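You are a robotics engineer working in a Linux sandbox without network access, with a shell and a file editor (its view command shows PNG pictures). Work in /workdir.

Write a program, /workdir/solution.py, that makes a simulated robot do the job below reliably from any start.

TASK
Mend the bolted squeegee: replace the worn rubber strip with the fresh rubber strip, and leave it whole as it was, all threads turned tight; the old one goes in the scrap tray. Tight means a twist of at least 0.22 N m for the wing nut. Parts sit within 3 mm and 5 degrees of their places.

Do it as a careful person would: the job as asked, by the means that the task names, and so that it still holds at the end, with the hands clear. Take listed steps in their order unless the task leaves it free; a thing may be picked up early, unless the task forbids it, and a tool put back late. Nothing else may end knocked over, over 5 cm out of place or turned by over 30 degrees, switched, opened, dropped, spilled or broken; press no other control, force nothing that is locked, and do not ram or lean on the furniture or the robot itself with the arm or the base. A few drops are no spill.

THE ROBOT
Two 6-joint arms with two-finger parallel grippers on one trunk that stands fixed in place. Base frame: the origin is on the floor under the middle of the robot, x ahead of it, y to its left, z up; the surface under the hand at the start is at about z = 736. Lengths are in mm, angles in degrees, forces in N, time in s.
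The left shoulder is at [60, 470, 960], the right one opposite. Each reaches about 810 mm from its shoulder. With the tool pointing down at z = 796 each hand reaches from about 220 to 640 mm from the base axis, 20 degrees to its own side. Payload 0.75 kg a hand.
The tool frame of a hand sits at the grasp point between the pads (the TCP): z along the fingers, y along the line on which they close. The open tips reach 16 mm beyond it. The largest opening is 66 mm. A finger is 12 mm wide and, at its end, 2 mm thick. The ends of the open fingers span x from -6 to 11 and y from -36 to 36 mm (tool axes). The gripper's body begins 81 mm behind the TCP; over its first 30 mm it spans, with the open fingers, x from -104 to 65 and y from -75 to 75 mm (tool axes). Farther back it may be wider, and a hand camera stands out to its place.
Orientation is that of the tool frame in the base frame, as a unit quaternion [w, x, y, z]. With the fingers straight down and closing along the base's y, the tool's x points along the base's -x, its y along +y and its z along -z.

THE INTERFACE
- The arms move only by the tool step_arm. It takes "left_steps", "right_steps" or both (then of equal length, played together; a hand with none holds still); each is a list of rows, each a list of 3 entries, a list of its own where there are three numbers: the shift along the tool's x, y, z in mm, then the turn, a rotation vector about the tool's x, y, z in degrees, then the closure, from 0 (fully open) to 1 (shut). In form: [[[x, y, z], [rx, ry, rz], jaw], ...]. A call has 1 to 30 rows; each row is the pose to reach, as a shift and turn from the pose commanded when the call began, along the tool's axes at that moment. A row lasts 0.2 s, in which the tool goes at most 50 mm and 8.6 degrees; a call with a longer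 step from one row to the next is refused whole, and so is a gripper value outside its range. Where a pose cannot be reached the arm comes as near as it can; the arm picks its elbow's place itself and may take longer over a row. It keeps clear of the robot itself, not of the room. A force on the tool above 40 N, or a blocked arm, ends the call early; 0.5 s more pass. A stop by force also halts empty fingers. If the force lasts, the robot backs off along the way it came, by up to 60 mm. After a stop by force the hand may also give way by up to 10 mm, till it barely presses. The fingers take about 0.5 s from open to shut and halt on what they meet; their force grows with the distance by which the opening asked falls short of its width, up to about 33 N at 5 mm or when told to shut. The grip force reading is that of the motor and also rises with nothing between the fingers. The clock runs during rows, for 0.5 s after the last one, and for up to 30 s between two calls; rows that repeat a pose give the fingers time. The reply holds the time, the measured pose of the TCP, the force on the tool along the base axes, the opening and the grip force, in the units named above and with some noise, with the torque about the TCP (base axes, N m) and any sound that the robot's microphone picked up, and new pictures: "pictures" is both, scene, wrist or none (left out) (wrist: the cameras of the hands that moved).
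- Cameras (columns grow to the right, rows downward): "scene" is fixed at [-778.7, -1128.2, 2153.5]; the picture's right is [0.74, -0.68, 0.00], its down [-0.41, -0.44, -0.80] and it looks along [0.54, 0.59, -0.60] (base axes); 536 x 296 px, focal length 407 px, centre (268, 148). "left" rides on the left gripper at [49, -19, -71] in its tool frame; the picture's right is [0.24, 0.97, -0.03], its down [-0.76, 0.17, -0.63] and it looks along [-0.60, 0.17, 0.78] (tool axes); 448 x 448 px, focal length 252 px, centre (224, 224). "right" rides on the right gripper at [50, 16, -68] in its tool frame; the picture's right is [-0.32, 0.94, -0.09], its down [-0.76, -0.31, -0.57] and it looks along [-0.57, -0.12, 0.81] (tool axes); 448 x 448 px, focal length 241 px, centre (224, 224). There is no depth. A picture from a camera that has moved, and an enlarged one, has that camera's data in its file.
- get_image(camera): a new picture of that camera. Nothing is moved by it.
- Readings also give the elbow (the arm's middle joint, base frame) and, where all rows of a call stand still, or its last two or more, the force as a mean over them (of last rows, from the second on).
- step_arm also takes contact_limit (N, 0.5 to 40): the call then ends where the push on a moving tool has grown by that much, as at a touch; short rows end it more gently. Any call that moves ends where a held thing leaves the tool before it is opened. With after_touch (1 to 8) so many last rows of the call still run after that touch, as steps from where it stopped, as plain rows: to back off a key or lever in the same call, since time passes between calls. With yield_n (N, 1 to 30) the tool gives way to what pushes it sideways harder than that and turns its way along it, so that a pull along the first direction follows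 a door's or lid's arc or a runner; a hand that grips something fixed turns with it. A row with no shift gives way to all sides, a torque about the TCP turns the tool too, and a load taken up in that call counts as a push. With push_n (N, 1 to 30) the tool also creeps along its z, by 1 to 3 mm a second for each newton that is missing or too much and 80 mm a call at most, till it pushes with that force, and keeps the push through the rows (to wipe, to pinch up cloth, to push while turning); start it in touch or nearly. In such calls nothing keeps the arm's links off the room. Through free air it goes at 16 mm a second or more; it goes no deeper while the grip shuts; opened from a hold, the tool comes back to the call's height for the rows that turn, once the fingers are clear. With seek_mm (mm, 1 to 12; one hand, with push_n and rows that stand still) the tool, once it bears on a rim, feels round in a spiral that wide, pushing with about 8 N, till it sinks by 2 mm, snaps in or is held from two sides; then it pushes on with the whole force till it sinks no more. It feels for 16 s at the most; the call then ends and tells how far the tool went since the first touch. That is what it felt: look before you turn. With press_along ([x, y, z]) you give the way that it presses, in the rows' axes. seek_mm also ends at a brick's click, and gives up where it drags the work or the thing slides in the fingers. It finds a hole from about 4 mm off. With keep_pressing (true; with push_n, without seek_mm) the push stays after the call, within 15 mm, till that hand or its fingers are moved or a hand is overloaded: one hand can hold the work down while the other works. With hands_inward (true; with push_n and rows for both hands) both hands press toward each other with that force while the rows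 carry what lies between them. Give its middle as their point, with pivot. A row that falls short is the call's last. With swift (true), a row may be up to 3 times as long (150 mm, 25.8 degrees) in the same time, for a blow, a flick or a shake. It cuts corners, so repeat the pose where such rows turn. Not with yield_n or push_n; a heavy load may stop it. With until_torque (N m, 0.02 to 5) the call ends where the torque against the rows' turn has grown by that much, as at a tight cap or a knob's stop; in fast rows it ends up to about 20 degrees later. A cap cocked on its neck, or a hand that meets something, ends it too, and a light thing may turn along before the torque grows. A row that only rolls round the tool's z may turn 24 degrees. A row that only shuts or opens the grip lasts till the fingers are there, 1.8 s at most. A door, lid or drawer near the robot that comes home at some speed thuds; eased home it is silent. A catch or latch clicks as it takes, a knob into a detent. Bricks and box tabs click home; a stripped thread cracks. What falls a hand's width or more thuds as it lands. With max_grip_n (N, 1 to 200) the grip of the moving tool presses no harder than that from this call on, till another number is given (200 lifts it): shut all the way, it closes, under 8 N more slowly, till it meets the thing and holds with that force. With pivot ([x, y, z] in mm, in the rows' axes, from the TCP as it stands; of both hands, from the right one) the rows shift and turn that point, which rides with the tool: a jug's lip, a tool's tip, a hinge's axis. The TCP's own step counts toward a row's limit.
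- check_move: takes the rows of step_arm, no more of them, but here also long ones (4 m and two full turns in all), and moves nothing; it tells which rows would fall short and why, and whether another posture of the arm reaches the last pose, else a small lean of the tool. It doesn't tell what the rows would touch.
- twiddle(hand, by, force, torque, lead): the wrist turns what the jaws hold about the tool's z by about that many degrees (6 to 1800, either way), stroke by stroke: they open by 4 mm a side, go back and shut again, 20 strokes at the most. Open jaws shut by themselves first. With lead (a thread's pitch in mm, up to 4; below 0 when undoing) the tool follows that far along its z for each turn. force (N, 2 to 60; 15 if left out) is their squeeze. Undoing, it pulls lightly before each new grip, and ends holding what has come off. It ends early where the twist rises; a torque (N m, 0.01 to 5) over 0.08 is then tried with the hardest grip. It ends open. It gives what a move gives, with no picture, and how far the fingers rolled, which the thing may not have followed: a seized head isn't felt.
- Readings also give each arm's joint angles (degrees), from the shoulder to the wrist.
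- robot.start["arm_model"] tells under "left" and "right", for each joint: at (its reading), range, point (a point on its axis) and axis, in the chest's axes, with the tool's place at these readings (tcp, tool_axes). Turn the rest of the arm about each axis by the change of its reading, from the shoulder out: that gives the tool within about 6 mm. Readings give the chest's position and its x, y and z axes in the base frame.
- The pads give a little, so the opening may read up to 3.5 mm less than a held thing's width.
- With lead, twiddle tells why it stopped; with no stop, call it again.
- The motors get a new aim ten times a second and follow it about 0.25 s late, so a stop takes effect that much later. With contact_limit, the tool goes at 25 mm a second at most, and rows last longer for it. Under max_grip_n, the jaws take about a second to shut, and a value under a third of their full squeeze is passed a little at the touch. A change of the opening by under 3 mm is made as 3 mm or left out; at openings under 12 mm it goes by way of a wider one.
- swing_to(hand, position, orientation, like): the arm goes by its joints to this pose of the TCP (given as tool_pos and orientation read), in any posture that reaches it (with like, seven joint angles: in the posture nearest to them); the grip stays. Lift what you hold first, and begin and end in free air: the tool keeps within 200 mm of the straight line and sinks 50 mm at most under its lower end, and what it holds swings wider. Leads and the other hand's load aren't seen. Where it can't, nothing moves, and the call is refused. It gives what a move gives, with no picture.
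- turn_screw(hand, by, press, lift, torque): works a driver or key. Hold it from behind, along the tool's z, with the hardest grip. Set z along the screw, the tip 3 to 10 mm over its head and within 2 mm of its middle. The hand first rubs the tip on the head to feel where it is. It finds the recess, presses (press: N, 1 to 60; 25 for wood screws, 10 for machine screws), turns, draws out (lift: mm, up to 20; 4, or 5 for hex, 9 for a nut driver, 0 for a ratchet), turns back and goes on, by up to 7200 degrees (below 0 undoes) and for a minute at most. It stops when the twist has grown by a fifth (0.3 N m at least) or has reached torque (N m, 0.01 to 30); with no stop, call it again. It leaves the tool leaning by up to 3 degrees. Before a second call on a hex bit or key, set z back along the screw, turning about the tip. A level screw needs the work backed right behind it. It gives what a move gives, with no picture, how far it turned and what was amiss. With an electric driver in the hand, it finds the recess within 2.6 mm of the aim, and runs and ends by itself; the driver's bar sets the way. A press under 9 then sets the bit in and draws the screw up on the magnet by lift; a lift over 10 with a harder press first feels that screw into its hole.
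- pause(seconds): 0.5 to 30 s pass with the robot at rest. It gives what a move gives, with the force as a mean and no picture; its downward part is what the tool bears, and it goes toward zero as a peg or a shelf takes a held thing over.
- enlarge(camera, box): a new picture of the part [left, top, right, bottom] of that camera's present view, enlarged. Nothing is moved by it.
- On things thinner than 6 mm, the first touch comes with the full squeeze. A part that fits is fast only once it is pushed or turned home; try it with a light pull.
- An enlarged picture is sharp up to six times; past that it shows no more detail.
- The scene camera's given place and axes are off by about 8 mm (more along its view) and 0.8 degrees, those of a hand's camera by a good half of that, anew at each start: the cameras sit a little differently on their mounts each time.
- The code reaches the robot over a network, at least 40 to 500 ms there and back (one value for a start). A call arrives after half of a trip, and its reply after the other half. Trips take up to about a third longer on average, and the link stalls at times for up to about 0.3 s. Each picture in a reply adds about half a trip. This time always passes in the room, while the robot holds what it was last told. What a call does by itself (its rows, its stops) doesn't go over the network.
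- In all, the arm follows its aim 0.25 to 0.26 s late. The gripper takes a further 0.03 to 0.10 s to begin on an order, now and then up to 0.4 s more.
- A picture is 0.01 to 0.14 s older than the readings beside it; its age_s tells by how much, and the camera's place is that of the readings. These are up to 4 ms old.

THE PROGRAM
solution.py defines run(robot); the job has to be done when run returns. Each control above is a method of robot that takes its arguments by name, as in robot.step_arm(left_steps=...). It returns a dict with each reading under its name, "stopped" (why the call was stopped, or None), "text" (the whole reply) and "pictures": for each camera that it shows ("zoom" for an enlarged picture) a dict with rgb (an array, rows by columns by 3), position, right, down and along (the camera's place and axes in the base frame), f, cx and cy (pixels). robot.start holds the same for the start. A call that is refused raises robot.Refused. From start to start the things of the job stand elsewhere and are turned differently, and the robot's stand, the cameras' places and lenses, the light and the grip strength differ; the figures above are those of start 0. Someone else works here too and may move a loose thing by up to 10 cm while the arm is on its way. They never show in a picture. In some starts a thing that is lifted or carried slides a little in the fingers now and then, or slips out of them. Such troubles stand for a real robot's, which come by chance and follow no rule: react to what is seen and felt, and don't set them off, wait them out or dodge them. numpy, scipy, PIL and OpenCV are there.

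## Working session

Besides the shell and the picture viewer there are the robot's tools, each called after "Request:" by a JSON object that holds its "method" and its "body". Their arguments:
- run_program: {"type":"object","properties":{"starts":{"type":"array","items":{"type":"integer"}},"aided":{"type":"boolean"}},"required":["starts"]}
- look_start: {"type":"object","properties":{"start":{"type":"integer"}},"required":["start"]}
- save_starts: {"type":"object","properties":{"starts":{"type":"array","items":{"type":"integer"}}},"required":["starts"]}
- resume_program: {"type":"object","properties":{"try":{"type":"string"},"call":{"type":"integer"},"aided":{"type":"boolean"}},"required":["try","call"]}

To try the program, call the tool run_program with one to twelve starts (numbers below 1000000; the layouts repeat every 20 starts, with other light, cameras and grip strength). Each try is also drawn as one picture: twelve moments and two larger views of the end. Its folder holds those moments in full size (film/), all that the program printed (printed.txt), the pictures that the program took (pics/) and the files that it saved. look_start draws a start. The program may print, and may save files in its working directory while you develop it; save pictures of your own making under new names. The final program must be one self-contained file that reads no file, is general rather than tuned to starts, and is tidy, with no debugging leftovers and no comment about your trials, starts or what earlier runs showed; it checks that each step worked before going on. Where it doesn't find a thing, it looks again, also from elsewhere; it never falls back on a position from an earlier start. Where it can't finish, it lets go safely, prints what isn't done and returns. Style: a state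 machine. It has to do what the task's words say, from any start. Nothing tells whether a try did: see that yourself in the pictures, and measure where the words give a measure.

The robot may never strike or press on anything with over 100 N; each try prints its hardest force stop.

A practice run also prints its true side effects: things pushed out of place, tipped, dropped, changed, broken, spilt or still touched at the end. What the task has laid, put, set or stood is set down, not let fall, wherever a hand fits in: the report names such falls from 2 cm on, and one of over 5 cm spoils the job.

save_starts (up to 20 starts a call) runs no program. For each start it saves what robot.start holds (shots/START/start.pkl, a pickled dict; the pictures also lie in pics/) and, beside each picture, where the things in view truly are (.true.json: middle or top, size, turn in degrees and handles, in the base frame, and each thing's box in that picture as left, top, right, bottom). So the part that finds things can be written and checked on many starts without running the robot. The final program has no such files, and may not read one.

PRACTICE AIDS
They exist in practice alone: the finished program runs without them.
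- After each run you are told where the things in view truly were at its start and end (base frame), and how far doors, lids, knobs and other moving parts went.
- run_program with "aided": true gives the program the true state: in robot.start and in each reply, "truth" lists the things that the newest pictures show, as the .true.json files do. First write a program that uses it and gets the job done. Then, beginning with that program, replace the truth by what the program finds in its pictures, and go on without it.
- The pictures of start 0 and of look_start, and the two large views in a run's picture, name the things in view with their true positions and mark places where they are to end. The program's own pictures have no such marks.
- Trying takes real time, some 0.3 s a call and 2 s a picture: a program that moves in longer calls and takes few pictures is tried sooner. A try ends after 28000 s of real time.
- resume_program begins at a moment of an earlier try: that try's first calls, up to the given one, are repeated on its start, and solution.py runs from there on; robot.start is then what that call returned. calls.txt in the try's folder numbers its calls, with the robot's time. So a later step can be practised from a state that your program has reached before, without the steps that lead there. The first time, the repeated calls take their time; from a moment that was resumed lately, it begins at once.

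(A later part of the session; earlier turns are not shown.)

View /workdir/pics/m.png

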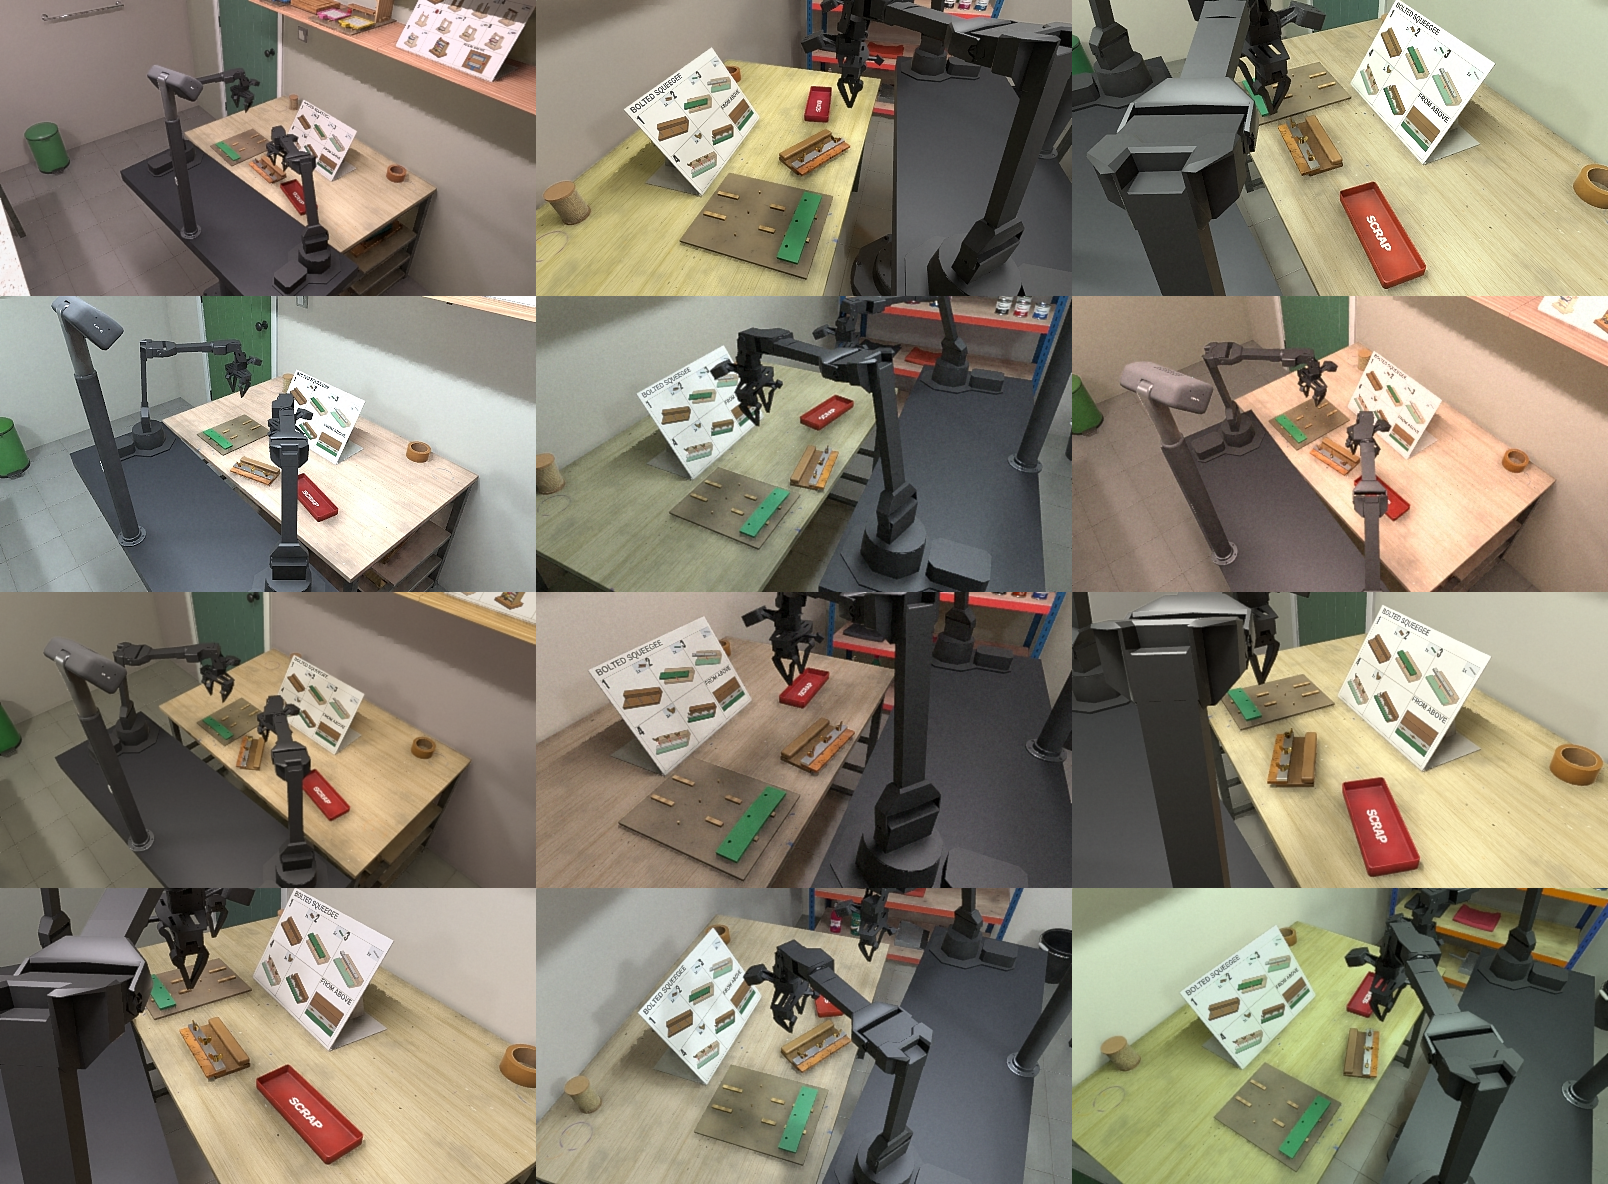

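```bash
cd /workdir; cat > solution.py <<'E'
import numpy as np, pickle, os, time
from scipy.spatial.transform import Rotation as Rot
def q2R(q): return Rot.from_quat([q[1],q[2],q[3],q[0]]).as_matrix()
def R2q(R):
    x,y,z,w=Rot.from_matrix(R).as_quat(); return [w,x,y,z]
DOWN=np.diag([-1.,1,-1])
def pose(yaw,pitch=0):
    return Rot.from_euler('z',yaw,degrees=True).as_matrix()@Rot.from_euler('y',pitch,degrees=True).as_matrix()@DOWN
class Arm:
    def __init__(s,robot,h):
        s.r=robot;s.h=h;s.last=robot.start
        s.p=np.array(robot.start[h+'_tool_pos']);s.R=q2R(robot.start[h+'_orientation']);s.jaw=0
    def go(s,p,R,step=30,**kw):
        p=np.array(p,float)
        d=s.R.T@(p-s.p); rv=Rot.from_matrix(s.R.T@R).as_rotvec(degrees=True)
        n=int(max(1,np.ceil(np.linalg.norm(d)/step),np.ceil(np.linalg.norm(rv)/8)))
        rows=[[list(d*k/n),list(rv*k/n),s.jaw] for k in range(1,n+1)]
        rows+=rows[-1:]*2
        o=s.r.step_arm(**{s.h+'_steps':rows},**kw); s.p=p;s.R=R;s.last=o
        print('cmd',p,'read',o[s.h+'_tool_pos'],Rot.from_matrix(q2R(o[s.h+'_orientation'])@R.T).as_rotvec(degrees=True).round(2),o[s.h+'_ft_force'],o[s.h+'_joint angles'],o['stopped'])
        return o
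def run(robot):
    print(os.getcwd(), os.listdir('.'))
    T={x['name']:x for x in robot.start['truth']} if isinstance(robot.start['truth'],list) else None
    print(robot.start['truth'])
    L=Arm(robot,'left');Rr=Arm(robot,'right')
    Rr.go([300,-300,1000],pose(0))
    sq=np.array(T['clamp bar']['centre']); yaw=T['clamp bar']['yaw']+90
    o=L.go(sq+[0,0,150],pose(yaw,20),pictures='wrist')
    print(o['text']); print(o.keys())
    o=L.go(sq+[0,0,80],pose(yaw,0),pictures='wrist')
    o=L.go(sq+[0,0,50],pose(yaw,0),pictures='wrist')
    o=robot.enlarge(camera='left',box=[149,75,299,225]); print(o['text'],{k:v for k,v in o['pictures']['zoom'].items() if k!='rgb'},o['pictures']['zoom']['rgb'].shape)
    o=robot.enlarge(camera='left',box=[0,0,448,448]); print(o['pictures']['zoom']['rgb'].shape)
    o=robot.enlarge(camera='left',box=[0,100,448,250]); print(o['pictures']['zoom']['rgb'].shape)
    o=L.go(sq+[0,60,60],pose(yaw-90,-20),pictures='wrist')
    o=L.go(sq+[0,130,40],pose(yaw-90,-30),pictures='wrist')
    o=robot.enlarge(camera='left',box=[112,80,336,304])
    o=L.go(sq+[0,0,250],pose(0,0),pictures='wrist')
    o=L.go([450,80,1000],pose(0,-25),pictures='wrist')
    b=np.array(T['squeegee parts board']['centre'])
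    o=L.go(b+[0,0,220],pose(0,20),pictures='wrist')
    o=L.go(b+[0,0,60],pose(0,0),pictures='wrist')
    f=np.array(T['fresh rubber strip']['centre'])
    o=L.go(f+[0,0,60],pose(0,0),pictures='both')
    L.jaw=1
    o=L.go(f+[0,0,60],pose(0,0),pictures='wrist')
    o=robot.enlarge(camera='scene',box=[340,0,500,170])
    o=robot.enlarge(camera='scene',box=[190,100,290,190])
E
```

```text
(no output)
```

Request:
{"method": "run_program", "body": {"starts": [2], "aided": true}}

```text
start 2: the program ran to its end; ended at 29 s after 18 calls; force stops 0; side effects: none; picture: runs/002_start2/film.png
truly, at the start (base frame, mm): bolted squeegee middle [437.0, 70.0, 758.0], turned -97.0 degrees; fresh rubber strip middle [394.0, 345.0, 760.0], turned -94.0 degrees; clamp bar middle [406.0, 74.0, 763.0], turned -97.0 degrees; wing nut middle [416.0, 144.0, 778.0], turned 90.0 degrees; wing nut middle [407.0, 74.0, 778.0], turned 153.0 degrees; wing nut middle [398.0, 4.0, 778.0], turned 94.0 degrees; worn rubber strip middle [394.0, 76.0, 754.0], turned -97.0 degrees; scrap top [429.0, -253.0, 741.0], turned -100.0 degrees; scrap tray middle [429.0, -253.0, 752.0], turned -100.0 degrees; squeegee parts board middle [500.0, 338.0, 747.0], turned -94.0 degrees
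truly, at the end (base frame, mm): bolted squeegee middle [437.0, 70.0, 758.0], turned -97.0 degrees; fresh rubber strip middle [394.0, 345.0, 760.0], turned -94.0 degrees; clamp bar middle [406.0, 74.0, 763.0], turned -97.0 degrees; worn rubber strip middle [394.0, 76.0, 754.0], turned -97.0 degrees; scrap top [429.0, -253.0, 741.0], turned -100.0 degrees; squeegee parts board middle [500.0, 338.0, 747.0], turned -94.0 degrees; scrap tray middle [429.0, -253.0, 752.0], turned -100.0 degrees
.42, 7.76, 3.33]
right_wrist_torque: [-0.28, 0.25, -0.02]
right_finger_gap: 65.9
right_finger_force: 0.2
right_joint angles: [35.0, -10.0, 0.0, 113.2, 0.5, 77.8, 34.9]
right_elbow: [64.9, -466.1, 1266.1]
left joints allow a turn about the tool's z of: [210.0, -130.0]
chest position: [-0.1, -0.1, 959.9]
chest axes: [[1.0, 0.0, 0.0], [0.0, 1.0, 0.0], [0.0, 0.0, 1.0]]
dict_keys(['stopped', 'text', 't', 'left_tool_pos', 'left_orientation', 'left_ft_force', 'left_mean force', 'left_wrist_torque', 'left_finger_gap', 'left_finger_force', 'left_joint angles', 'left_elbow', 'right_tool_pos', 'right_orientation', 'right_ft_force', 'right_mean force', 'right_wrist_torque', 'right_finger_gap', 'right_finger_force', 'right_joint angles', 'right_elbow', "left joints allow a turn about the tool's z of", 'chest position', 'chest axes', 'truth', 'pictures'])
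cmd [406.  74. 843.] read [402.7, 76.3, 828.7] [1.25 1.65 0.  ] [11.8, -13.6, -4.6] [48.8, 43.4, 0.0, 67.9, 0.5, 70.7, 41.5] None
cmd [406.  74. 813.] read [406.6, 73.4, 820.0] [-0.59 -0.19 -0.11] [4.0, -4.6, 4.5] [48.8, 43.4, 0.0, 69.7, 0.3, 66.5, 41.5] None
2.99 times; it has an f, cx and cy of its own {'position': array([353.,  64., 884.]), 'right': array([-0.1607,  0.9819, -0.1005]), 'down': array([0.8246, 0.1895, 0.533 ]), 'along': array([ 0.5424,  0.0028, -0.8402]), 'f': 645.4, 'cx': 224.0, 'cy': 445.0, 'age_s': 0.045} (448, 448, 3)
(448, 448, 3)
(448, 448, 3)
cmd [406. 134. 823.] read [403.7, 133.4, 812.2] [0.66 1.07 0.22] [11.3, -9.2, -6.9] [37.4, 31.9, 0.0, 95.7, 24.3, 45.9, -75.3] None
cmd [406. 204. 803.] read [401.7, 201.5, 794.4] [ 0.17  1.23 -0.3 ] [12.0, -6.4, -6.2] [25.4, 29.2, 0.0, 109.5, 45.8, 42.1, -106.7] None
cmd [ 406.   74. 1013.] read [406.2, 75.0, 1016.1] [-0.23  0.   -0.23] [-17.8, 19.9, -10.2] [48.7, 37.5, 0.0, 42.2, 0.2, 100.2, 48.5] None
cmd [ 450.   80. 1000.] read [452.1, 78.4, 986.0] [ 1.42  1.57 -0.04] [15.7, -20.2, 4.5] [51.7, 30.8, 0.0, 62.6, -19.8, 73.6, 54.7] None
cmd [500. 338. 967.] read [498.6, 336.7, 968.4] [-0.32  0.15  0.17] [-21.4, 4.9, -5.7] [14.6, 36.0, 0.0, 56.2, 5.7, 107.2, 15.3] None
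cmd [500. 338. 807.] read [498.0, 335.9, 803.8] [-0.34  0.92  0.11] [10.3, -3.3, 0.4] [16.7, 33.7, 0.0, 91.6, 0.8, 55.5, 16.4] None
cmd [394. 345. 820.] read [391.5, 344.2, 813.2] [0.   1.38 0.11] [13.5, -3.4, -5.0] [20.4, 17.9, 0.0, 117.6, 0.8, 45.8, 20.0] None
cmd [394. 345. 820.] read [391.1, 343.7, 813.6] [0.11 1.26 0.11] [12.6, -3.5, -3.8] [20.6, 17.9, 0.0, 117.6, 0.6, 45.8, 20.2] None
```

```bash
cd /workdir; ls -R runs/002_start2; cat runs/002_start2/calls.txt | cut -c1-200; head -40 runs/002_start2/printed.txt | cut -c1-1500
```

```text
runs/002_start2:
calls.txt
film
film.png
pics
printed.txt
solution.py

runs/002_start2/film:
00_0s.png
01_6s.png
02_6s.png
03_12s.png
04_12s.png
05_18s.png
06_18s.png
07_25s.png
08_25s.png
09_27s.png
10_27s.png
11_29s.png

runs/002_start2/pics:
000_left.json
000_left.png
000_right.json
000_right.png
000_scene.json
000_scene.png
002_left.json
002_left.png
003_left.json
003_left.png
005_left.json
005_left.png
006_zoom.json
006_zoom.png
007_zoom.json
007_zoom.png
008_zoom.json
008_zoom.png
009_left.json
009_left.png
011_left.json
011_left.png
012_zoom.json
012_zoom.png
013_left.json
013_left.png
015_left.json
015_left.png
016_left.json
016_left.png
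017_left.json
017_left.png
019_left.json
019_left.png
019_scene.json
019_scene.png
020_left.json
020_left.png
021_zoom.json
021_zoom.png
022_zoom.json
022_zoom.png
1 2.4 s step_arm
2 4.7 s step_arm
3 6.4 s step_arm
4 7.7 s step_arm
5 7.9 s enlarge
6 8.2 s enlarge
7 8.4 s enlarge
8 11.9 s step_arm
9 13.7 s step_arm
10 13.9 s enlarge
11 17.6 s step_arm
12 19.5 s step_arm
13 22.5 s step_arm
14 24.8 s step_arm
15 26.7 s step_arm
16 28.5 s step_arm
17 28.7 s enlarge
18 28.9 s enlarge
/workdir/runs/002_start2 ['.link', 'solution.py', 'printed.txt', 'pics']
[{'name': 'bolted squeegee', 'centre': [437.0, 70.0, 758.0], 'size': [203.0, 93.0, 41.0], 'yaw': -97.0, 'tilt': 0, 'foot_top_z': [737.0, 778.0]}, {'name': 'fresh rubber strip', 'centre': [394.0, 345.0, 760.0], 'size': [203.0, 49.0, 9.0], 'yaw': -94.0, 'tilt': 0, 'foot_top_z': [753.0, 766.0]}, {'name': 'clamp bar', 'centre': [406.0, 74.0, 763.0], 'size': [203.0, 24.0, 8.0], 'yaw': -97.0, 'tilt': 0, 'foot_top_z': [759.0, 767.0]}, {'name': 'wing nut', 'centre': [416.0, 144.0, 778.0], 'size': [34.0, 14.0, 21.0], 'yaw': 90.0, 'tilt': 0, 'foot_top_z': [767.0, 788.0]}, {'name': 'wing nut', 'centre': [407.0, 74.0, 778.0], 'size': [34.0, 14.0, 21.0], 'yaw': 153.0, 'tilt': 0, 'foot_top_z': [767.0, 789.0]}, {'name': 'wing nut', 'centre': [398.0, 4.0, 778.0], 'size': [34.0, 14.0, 21.0], 'yaw': 94.0, 'tilt': 0, 'foot_top_z': [767.0, 788.0]}, {'name': 'worn rubber strip', 'centre': [394.0, 76.0, 754.0], 'size': [203.0, 49.0, 9.0], 'yaw': -97.0, 'tilt': 0, 'foot_top_z': [749.0, 759.0]}, {'name': 'scrap', 'top': [429.0, -253.0, 741.0], 'size': [241.0, 88.0], 'yaw': -100.0}, {'name': 'scrap tray', 'centre': [429.0, -253.0, 752.0], 'size': [247.0, 94.0, 30.0], 'yaw': -100.0, 'tilt': 0, 'foot_top_z': [737.0, 767.0]}, {'name': 'squeegee parts board',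 'centre': [500.0, 338.0, 747.0], 'size': [243.0, 314.0, 20.0], 'yaw': -94.0, 'tilt': 0, 'foot_top_z': [737.0, 758.0]}]
cmd [ 300. -300. 1000.] read [301.3, -298.9, 997.7] [-0.11  1.03 -0.11] [10.5, 7.4, 4.2] [35.0, -10.0, 0.0, 113.1, 0.5, 77.8, 34.9] None
cmd [406.  74. 913.] read [405.3, 74.4, 916.6] [-0.07 -0.15  0.02] [-22.4, 21.1, -4.4] [44.4, 53.9, 0.0, 33.1, 12.7, 108.5, 39.8] None
t: 4.7
left_tool_pos: [405.3, 74.4, 916.6]
left_orientation: [-0.172, 0.06, 0.983, 0.01]
left_ft_force: [-22.4, 21.1, -4.4]
left_mean force: [-19.89, 18.62, -3.9]
left_wrist_torque: [-0.15, -0.32, 0.08]
left_finger_gap: 65.9
left_finger_force: 0.0
left_joint angles: [44.4, 53.9, 0.0, 33.1, 12.7, 108.5, 39.8]
left_elbow: [258.0, 276.3, 1089.1]
right_tool_pos: [301.3, -299.0, 997.7]
right_orientation: [-0.009, 0.001, 1.0, -0.001]
right_ft_force: [9.8, 8.0, 3.9]
right_mean force: [10.42, 7.76, 3.33]
right_wrist_torque: [-0.28, 0.25, -0.02]
right_finger_gap: 65.9
right_finger_force: 0.2
right_joint angles: [35.0, -10.0, 0.0, 113.2, 0.5, 77.8, 34.9]
right_elbow: [64.9, -466.1, 1266.1]
left joints allow a turn about the tool's z of: [210.0, -130.0]
chest position: [-0.1, -0.1, 959.9]
chest axes: [[1.0, 0.0, 0.0], [0.0, 1.0, 0.0], [0.0, 0.0, 1.0]]
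dict_keys(['stopped', 'text', 't', 'left_tool_pos', 'left_orientation', 'left_ft_force', 'left_mean force', 'left_wrist_torque', 'left_finger_gap', 'left_finger_force', 'left_joint angles', 'left_elbow', 'right_tool_pos', 'right_orientation', 'right_ft_force', 'right_mean force', 'right_wrist_torque', 'right_finger_gap', 'right_finger_force', 'right_joint angles', 'right_elbow', "left joints allow a turn about the tool's z of", 'chest position', 'chest axes', 'truth', 'pictures'])
cmd [406.  74. 843.] read [402.7, 76.3, 828.7] [1.25 1.65 0.  ] [11.8, -13.6, -4.6] [48.8, 43.4, 0.0, 67.9, 0.5, 70.7, 41.5] None
cmd [406.  74. 813.] read [406.6, 73.4, 820.0] [-0.59 -0.19 -0.11] [4.0, -4.6, 4.5] [48.8, 43.4, 0.0, 69.7, 0.3, 66.5, 41.5] None
2.99 times; it has an f, cx and cy of its own {'position': array([353.,  64., 884.]), 'right': array([-0.1607,  0.9819, -0.1005]), 'down': array([0.8246, 0.1895, 0.533 ]), 'along': array([ 0.5424,  0.0028, -0.8402]), 'f': 645.4, 'cx': 224.0, 'cy': 445.0, 'age_s': 0.045} (448, 448, 3)
(448, 448, 3)
(448, 448, 3)
cmd [406. 134. 823.] read [403.7, 133.4, 812.2] [0.66 1.07 0.22] [11.3, -9.2, -6.9] [37.4, 31.9, 0.0, 95.7, 24.3, 45.9, -75.3] None
cmd [406. 204. 803.] read [401.7, 201.5, 794.4] [ 0.17  1.23 -0.3 ] [12.0, -6.4, -6.2] [25.4, 29.2, 0.0, 109.5, 45.8, 42.1, -106.7] None
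cmd [ 406.   74. 1013.] read [406.2, 75.0, 1016.1] [-0.23  0.   -0.23] [-17.8, 19.9, -10.2] [48.7, 37.5, 0.0, 42.2, 0.2, 100.2, 48.5] None
cmd [ 450.   80. 1000.] read [452.1, 78.4, 986.0] [ 1.42  1.57 -0.04] [15.7, -20.2, 4.5] [51.7, 30.8, 0.0, 62.6, -19.8, 73.6, 54.7] None
cmd [500. 338. 967.] read [498.6, 336.7, 968.4] [-0.32  0.15  0.17] [-21.4, 4.9, -5.7] [14.6, 36.0, 0.0, 56.2, 5.7, 107.2, 15.3] None
cmd [500. 338. 807.] read [498.0, 335.9, 803.8] [-0.34  0.92  0.11] [10.3, -3.3, 0.4] [16.7, 33.7, 0.0, 91.6, 0.8, 55.5, 16.4] None
cmd [394. 345. 820.] read [391.5, 344.2, 813.2] [0.   1.38 0.11] [13.5, -3.4, -5.0] [20.4, 17.9, 0.0, 117.6, 0.8, 45.8, 20.0] None
cmd [394. 345. 820.] read [391.1, 343.7, 813.6] [0.11 1.26 0.11] [12.6, -3.5, -3.8] [20.6, 17.9, 0.0, 117.6, 0.6, 45.8, 20.2] None
```

View /workdir/runs/002_start2/film.png

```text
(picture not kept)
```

```bash
cd /workdir; cat > mont.py <<'E'
import sys
from PIL import Image,ImageDraw
# usage: mont.py cols size files...
cols=int(sys.argv[1]);sz=int(sys.argv[2]);fs=sys.argv[3:]
rows=(len(fs)+cols-1)//cols
W=Image.new('RGB',(sz*cols,sz*rows))
for i,f in enumerate(fs):
    im=Image.open(f).convert('RGB'); k=sz/max(im.size); im=im.resize((int(im.size[0]*k),int(im.size[1]*k)),Image.LANCZOS)
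    ImageDraw.Draw(im).text((3,3),f.split('/')[1][:14]+' '+f.split('/')[-1],fill=(255,0,255))
    W.paste(im,(sz*(i%cols),sz*(i//cols)))
W.save('pics/m.png')
E
cd /workdir; P=runs/002_start2/pics; python3 mont.py 3 448 $P/002_left.png $P/003_left.png $P/005_left.png $P/006_zoom.png $P/008_zoom.png $P/009_left.png $P/011_left.png $P/012_zoom.png $P/015_left.png $P/016_left.png $P/017_left.png $P/020_left.png
```

```text
(no output)
```

View /workdir/pics/m.png

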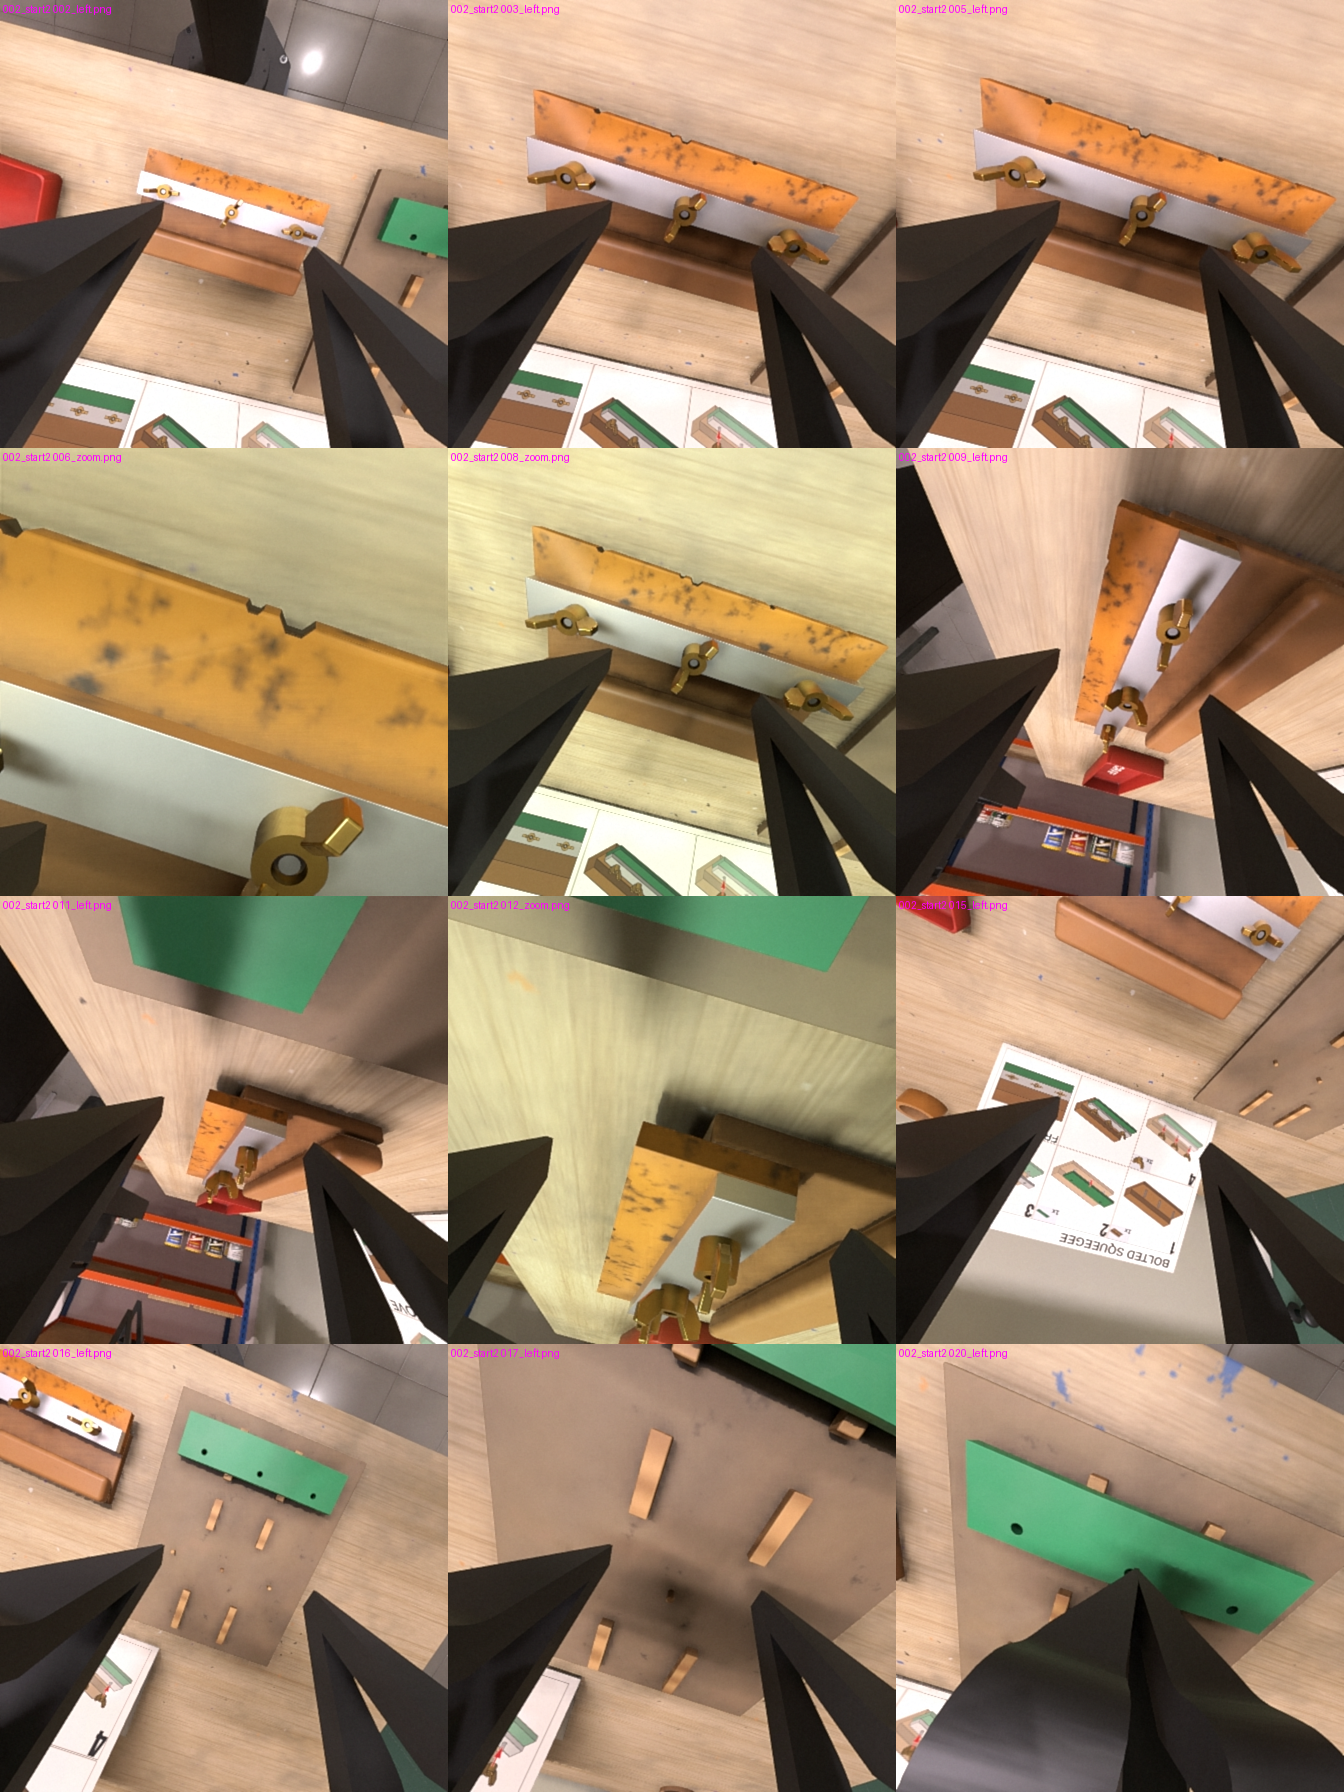

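```bash
mkdir -p /workdir/dev; cd /workdir; cat > dev/base.py <<'E'
import numpy as np, pickle, os, time
from scipy.spatial.transform import Rotation as Rot
np.set_printoptions(precision=2,suppress=True,linewidth=200)
def q2R(q): return Rot.from_quat([q[1],q[2],q[3],q[0]]).as_matrix()
def R2q(R):
    x,y,z,w=Rot.from_matrix(R).as_quat(); return [float(w),float(x),float(y),float(z)]
def rv2R(v): return Rot.from_rotvec(v,degrees=True).as_matrix()
def R2rv(R): return Rot.from_matrix(R).as_rotvec(degrees=True)
def mk(R=np.eye(3),p=(0,0,0)):
    T=np.eye(4);T[:3,:3]=R;T[:3,3]=p;return T
inv=np.linalg.inv
DOWN=np.diag([-1.,1,-1])
def pose(p,yaw,pitch=0):
    return mk(rv2R([0,0,yaw])@rv2R([0,pitch,0])@DOWN,p)
IDX=[0,1,3,4,5,6]
class Kin:
    def __init__(s,start,h):
        m=start['arm_model'][h]; c=np.array(start['chest position'])
        s.q0=np.array(m['at'])[IDX]; s.pt=np.array(m['point'])[IDX]+c; a=np.array(m['axis'])[IDX]; s.ax=a/np.linalg.norm(a,axis=1)[:,None]
        s.rng=np.array(m['range'])[IDX]
        s.T0=mk(Rot.from_matrix(np.array(m['tool_axes']).T).as_matrix(),np.array(m['tcp'])+c)
    def fk(s,q,jac=False):
        T=np.eye(4);A=[];P=[]
        for a,p,d in zip(s.ax,s.pt,q-s.q0):
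            A.append(T[:3,:3]@a);P.append(T[:3,:3]@p+T[:3,3])
            R=rv2R(a*d);T=T@mk(R,p-R@p)
        T=T@s.T0
        if not jac: return T
        A=np.array(A);P=np.array(P)
        return T,np.vstack([np.cross(A,T[:3,3]-P).T*np.pi/180,A.T])
    def ik(s,T,q):
        q=np.array(q,float)
        for i in range(50):
            F,J=s.fk(q,True); e=np.r_[T[:3,3]-F[:3,3],R2rv(T[:3,:3]@F[:3,:3].T)]
            if np.abs(e).max()<1e-3: break
            d=np.linalg.solve(J.T@J+1e-4*np.eye(6),J.T@e); q+=d*min(1,20/np.abs(d).max())
        return q
class Log:
    def __init__(s,robot): s.r=robot;s.start=robot.start;s.Refused=robot.Refused;s.f=open('log.pkl','wb');pickle.dump(('start',{},robot.start,{}),s.f);s.n=0;s.tag={}
    def __getattr__(s,n):
        def f(**kw):
            t=time.time();o=getattr(s.r,n)(**kw);s.n+=1;s.tag['real']=time.time()-t;pickle.dump((n,kw,o,dict(s.tag)),s.f);s.f.flush();return o
        return f
def load(d):
    L=[]
    with open(d+'/log.pkl','rb') as f:
        while True:
            try:L.append(pickle.load(f))
            except Exception:break
    return L
class Arm:
    def __init__(s,robot,h):
        s.r=robot;s.h=h;s.last=robot.start;s.kin=Kin(robot.start,h)
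        s.cmd=s.T;s.jaw=0
    @property
    def T(s): return mk(q2R(s.last[s.h+'_orientation']),s.last[s.h+'_tool_pos'])
    @property
    def q(s): return s.kin.ik(s.T,np.array(s.last[s.h+'_joint angles'])[IDX])
    def swing(s,T):
        s.r.tag['cmd']=T
        s.last=s.r.swing_to(hand=s.h,position=[float(x) for x in T[:3,3]],orientation=R2q(T[:3,:3]));s.cmd=T;s.show()
    def show(s):
        o=s.last;print(s.r.n,o['t'],'cmd',s.cmd[:3,3],'err',s.T[:3,3]-s.cmd[:3,3],R2rv(s.T[:3,:3]@s.cmd[:3,:3].T),'dq',s.kin.ik(s.cmd,s.q)-s.q,o[s.h+'_ft_force'],o[s.h+'_finger_gap'],o['stopped'])
    def rows(s,Ts,**kw):
        rows=[]
        for T in Ts:
            D=inv(s.cmd)@T;rows.append([[float(x) for x in D[:3,3]],[float(x) for x in R2rv(D[:3,:3])],s.jaw])
        s.r.tag['cmd']=Ts[-1]
        s.last=s.r.step_arm(**{s.h+'_steps':rows},**kw);s.cmd=Ts[-1];s.show();return s.last
    def go(s,T,step=30,hold=0,**kw):
        D=inv(s.cmd)@T;d=D[:3,3];rv=R2rv(D[:3,:3])
        n=int(max(1,np.ceil(np.linalg.norm(d)/step),np.ceil(np.linalg.norm(rv)/8)))
        return s.rows([s.cmd@mk(rv2R(rv*k/n),d*k/n) for k in range(1,n+1)]+[T]*hold,**kw)
E
cat > solution.py <<'E'
import sys; sys.path.insert(0,'/workdir/dev')
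from base import *
def run(robot):
    robot=Log(robot);t0=time.time()
    T={x['name']:x for x in robot.start['truth']}
    L=Arm(robot,'left');Rr=Arm(robot,'right')
    Rr.swing(pose([250,-400,1000],0))
    sq=np.array(T['clamp bar']['centre']); yaw=T['clamp bar']['yaw']+90
    L.swing(pose(sq+[-20,30,150],yaw))
    for i in range(3):
        L.last=robot.pause(seconds=1);L.show()
    q0=L.kin.ik(L.cmd,L.q)
    for a in [.25,.5,.75,1,1.25,1.5,1.75,2,2,2,1.75,1.5,1.25,1,.75,.5,.25,0,-.25,-.5,-.75,-1,-1.1,-1.2,-1.3,-1.4,-1.5,-1.5,-1.5,-1,-.5,0,.5,1,0]:
        print(a,end=' ');L.rows([L.kin.fk(q0+a)])
    for k in range(2):
        L.rows([L.kin.fk(q0+a*(-1)**(i+k)) for i,a in enumerate(np.linspace(1.5,0,12)) for j in range(2)])
    print(time.time()-t0)
    for i in range(3):
        L.last=robot.pause(seconds=3);L.show()
    print(time.time()-t0)
E
```

```text
(no output)
```

Request:
{"method": "run_program", "body": {"starts": [2,5], "aided": true}}

```text
start 2: the program crashed; ended at 38 s after 41 calls; force stops 0; side effects: none; picture: runs/003_start2/film.png
truly, at the start (base frame, mm): bolted squeegee middle [437.0, 70.0, 758.0], turned -97.0 degrees; fresh rubber strip middle [394.0, 345.0, 760.0], turned -94.0 degrees; clamp bar middle [406.0, 74.0, 763.0], turned -97.0 degrees; wing nut middle [416.0, 144.0, 778.0], turned 90.0 degrees; wing nut middle [407.0, 74.0, 778.0], turned 153.0 degrees; wing nut middle [398.0, 4.0, 778.0], turned 94.0 degrees; worn rubber strip middle [394.0, 76.0, 754.0], turned -97.0 degrees; scrap top [429.0, -253.0, 741.0], turned -100.0 degrees; scrap tray middle [429.0, -253.0, 752.0], turned -100.0 degrees; squeegee parts board middle [500.0, 338.0, 747.0], turned -94.0 degrees
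truly, at the end (base frame, mm): bolted squeegee middle [437.0, 70.0, 758.0], turned -97.0 degrees; fresh rubber strip middle [394.0, 345.0, 760.0], turned -94.0 degrees; clamp bar middle [406.0, 74.0, 763.0], turned -97.0 degrees; wing nut middle [416.0, 144.0, 778.0], turned 90.0 degrees; wing nut middle [407.0, 74.0, 778.0], turned 153.0 degrees; wing nut middle [398.0, 4.0, 778.0], turned 94.0 degrees; worn rubber strip middle [394.0, 76.0, 754.0], turned -97.0 degrees; scrap top [429.0, -253.0, 741.0], turned -100.0 degrees; squeegee parts board middle [500.0, 338.0, 747.0], turned -94.0 degrees; scrap tray middle [429.0, -253.0, 752.0], turned -100.0 degrees; leaflet middle [765.0, 60.0, 870.0], turned -95.0 degrees
cmd [408.2  106.42 934.11] err [ -5.1    2.28 -27.61] [ 2.54  2.51 -0.04] dq [-0.21 -2.84 -0.52 -0.09 -0.21 -0.15] [-1.0, 0.5, -7.5] 65.9 None
-1.5 33 32.1 cmd [408.2  106.42 934.11] err [ -4.6    2.68 -27.61] [ 2.54  2.51 -0.04] dq [-0.14 -2.85 -0.5  -0.09 -0.22 -0.07] [-1.2, 0.0, -6.3] 65.9 None
-1.5 34 33.0 cmd [408.2  106.42 934.11] err [ -4.6    2.68 -27.61] [ 2.54  2.51 -0.04] dq [-0.14 -2.85 -0.5  -0.09 -0.22 -0.07] [-0.6, -0.8, -7.3] 65.9 None
-1 35 33.9 cmd [400.87 105.44 926.92] err [  0.53   1.76 -20.42] [ 1.59  1.36 -0.18] dq [ 0.15 -2.33 -0.03  0.07  0.28  0.31] [8.9, -9.1, -2.2] 65.9 None
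-0.5 36 34.7 cmd [393.47 104.63 919.88] err [  1.23   0.87 -14.18] [1.32 0.64 0.14] dq [ 0.01 -1.79  0.25  0.42  0.14 -0.25] [8.9, -9.2, 0.5] 65.9 None
0 37 35.6 cmd [386. 104. 913.] err [  1.5   0.9 -10.3] [0.72 0.53 0.  ] dq [ 0.17 -1.27  0.11  0.09  0.26  0.14] [6.8, -7.2, 1.6] 65.9 None
0.5 38 36.4 cmd [378.48 103.54 906.27] err [ 1.92  0.46 -6.57] [ 0.31  0.19 -0.13] dq [ 0.18 -0.82  0.09  0.08  0.37  0.29] [4.5, -4.6, 3.3] 65.9 None
1 39 37.3 cmd [370.9  103.25 899.71] err [ 1.9  -0.15 -2.01] [ 0.1  -0.38  0.07] dq [ 0.01 -0.27  0.07  0.37  0.37 -0.16] [0.7, -0.9, 3.5] 65.9 None
0 40 38.1 cmd [386. 104. 913.] err [ -5.5   2.4 -15.7] [1.36 1.64 0.  ] dq [-0.16 -1.29 -0.94 -0.33  0.13 -0.07] [-1.2, 0.9, -1.6] 65.9 None
Traceback (most recent call last):
  File "solution.py", line 16, in run
    L.rows([L.kin.fk(q0+a*(-1)**(i+k)) for i,a in enumerate(np.linspace(1.5,0,12)) for j in range(2)])
    ~~~~~~^^^^^^^^^^^^^^^^^^^^^^^^^^^^^^^^^^^^^^^^^^^^^^^^^^^^^^^^^^^^^^^^^^^^^^^^^^^^^^^^^^^^^^^^^^^^
  File "/workdir/dev/base.py", line 69, in rows
    s.last=s.r.step_arm(**{s.h+'_steps':rows},**kw);s.cmd=Ts[-1];s.show();return s.last
           ~~~~~~~~~~~~^^^^^^^^^^^^^^^^^^^^^^^^^^^^
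  File "/workdir/dev/base.py", line 42, in f
    t=time.time();o=getattr(s.r,n)(**kw);s.n+=1;s.tag['real']=time.time()-t;pickle.dump((n,kw,o,dict(s.tag)),s.f);s.f.flush();return o
                    ~~~~~~~~~~~~~~^^^^^^
Refused: row 3 steps farther than a row can; nothing moved

start 5: the program crashed; ended at 36 s after 41 calls; force stops 0; side effects: none; picture: runs/003_start5/film.png
truly, at the start (base frame, mm): bolted squeegee middle [380.0, 206.0, 770.0], turned -73.0 degrees; fresh rubber strip middle [293.0, 453.0, 772.0], turned -85.0 degrees; clamp bar middle [352.0, 198.0, 775.0], turned -73.0 degrees; wing nut middle [332.0, 264.0, 789.0], turned -73.0 degrees; wing nut middle [352.0, 198.0, 790.0], turned 51.0 degrees; wing nut middle [372.0, 132.0, 790.0], turned -31.0 degrees; worn rubber strip middle [341.0, 194.0, 766.0], turned -73.0 degrees; scrap top [415.0, -68.0, 754.0], turned -83.0 degrees; scrap tray middle [415.0, -68.0, 764.0], turned -83.0 degrees; squeegee parts board middle [396.0, 462.0, 760.0], turned -85.0 degrees; leaflet middle [708.0, 237.0, 883.0], turned -87.0 degrees
truly, at the end (base frame, mm): bolted squeegee middle [380.0, 206.0, 770.0], turned -73.0 degrees; fresh rubber strip middle [293.0, 453.0, 772.0], turned -85.0 degrees; clamp bar middle [352.0, 198.0, 775.0], turned -73.0 degrees; wing nut middle [332.0, 264.0, 789.0], turned -73.0 degrees; wing nut middle [352.0, 198.0, 790.0], turned 51.0 degrees; wing nut middle [372.0, 132.0, 790.0], turned -31.0 degrees; worn rubber strip middle [341.0, 194.0, 766.0], turned -73.0 degrees; scrap top [415.0, -68.0, 754.0], turned -83.0 degrees; squeegee parts board middle [396.0, 462.0, 760.0], turned -85.0 degrees; scrap tray middle [415.0, -68.0,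 764.0], turned -83.0 degrees; leaflet middle [708.0, 237.0, 883.0], turned -87.0 degrees
2 29.7 cmd [352.19 229.57 942.38] err [ -3.99   2.93 -17.08] [ 1.91  2.46 -0.03] dq [ 0.02 -2.26 -0.44 -0.15 -0.42  0.11] [0.8, 0.3, -6.2] 66.0 None
-1.5 33 30.5 cmd [352.19 229.57 942.38] err [ -3.79   3.03 -17.08] [ 2.04  2.37 -0.02] dq [-0.04 -2.28 -0.41  0.04 -0.44 -0.02] [0.1, 0.3, -6.5] 66.0 None
-1.5 34 31.3 cmd [352.19 229.57 942.38] err [ -3.79   3.03 -17.08] [ 2.04  2.37 -0.02] dq [-0.04 -2.28 -0.41  0.04 -0.44 -0.02] [0.7, 1.1, -5.1] 66.0 None
-1 35 32.0 cmd [345.52 228.9  936.42] err [ -0.02   0.6  -11.02] [ 1.19  1.11 -0.36] dq [-0.02 -1.72  0.04  0.19  0.07  0.26] [5.2, -3.7, -2.6] 66.0 None
-0.5 36 32.8 cmd [338.79 228.38 930.63] err [ 1.81 -0.88 -6.13] [0.7  0.28 0.01] dq [-0.11 -1.21  0.34  0.39  0.19 -0.28] [5.7, -3.7, 0.3] 66.0 None
0 37 33.5 cmd [332. 228. 925.] err [ 1.9 -0.5 -3.9] [ 0.23  0.03 -0.2 ] dq [ 0.06 -0.72  0.14  0.16  0.4   0.19] [3.2, -2.4, 2.5] 66.0 None
0.5 38 34.3 cmd [325.15 227.77 919.54] err [ 1.65 -0.57 -1.34] [-0.29 -0.08 -0.07] dq [ 0.19 -0.23  0.03 -0.17  0.45  0.35] [2.0, -0.3, 3.1] 66.0 None
1 39 35.1 cmd [318.25 227.69 914.24] err [ 0.35  0.21 -0.94] [ 0.02 -0.41  0.17] dq [-0.09  0.08 -0.3   0.3   0.52 -0.39] [2.7, -0.7, 3.1] 66.0 None
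0 40 35.8 cmd [332. 228. 925.] err [ -6.5   2.9 -10.4] [1.24 1.81 0.02] dq [-0.19 -1.01 -0.88 -0.31 -0.28 -0.07] [-4.3, 3.6, -3.5] 66.0 None
Traceback (most recent call last):
  File "solution.py", line 16, in run
    L.rows([L.kin.fk(q0+a*(-1)**(i+k)) for i,a in enumerate(np.linspace(1.5,0,12)) for j in range(2)])
    ~~~~~~^^^^^^^^^^^^^^^^^^^^^^^^^^^^^^^^^^^^^^^^^^^^^^^^^^^^^^^^^^^^^^^^^^^^^^^^^^^^^^^^^^^^^^^^^^^^
  File "/workdir/dev/base.py", line 69, in rows
    s.last=s.r.step_arm(**{s.h+'_steps':rows},**kw);s.cmd=Ts[-1];s.show();return s.last
           ~~~~~~~~~~~~^^^^^^^^^^^^^^^^^^^^^^^^^^^^
  File "/workdir/dev/base.py", line 42, in f
    t=time.time();o=getattr(s.r,n)(**kw);s.n+=1;s.tag['real']=time.time()-t;pickle.dump((n,kw,o,dict(s.tag)),s.f);s.f.flush();return o
                    ~~~~~~~~~~~~~~^^^^^^
Refused: row 3 steps farther than a row can; nothing moved
```

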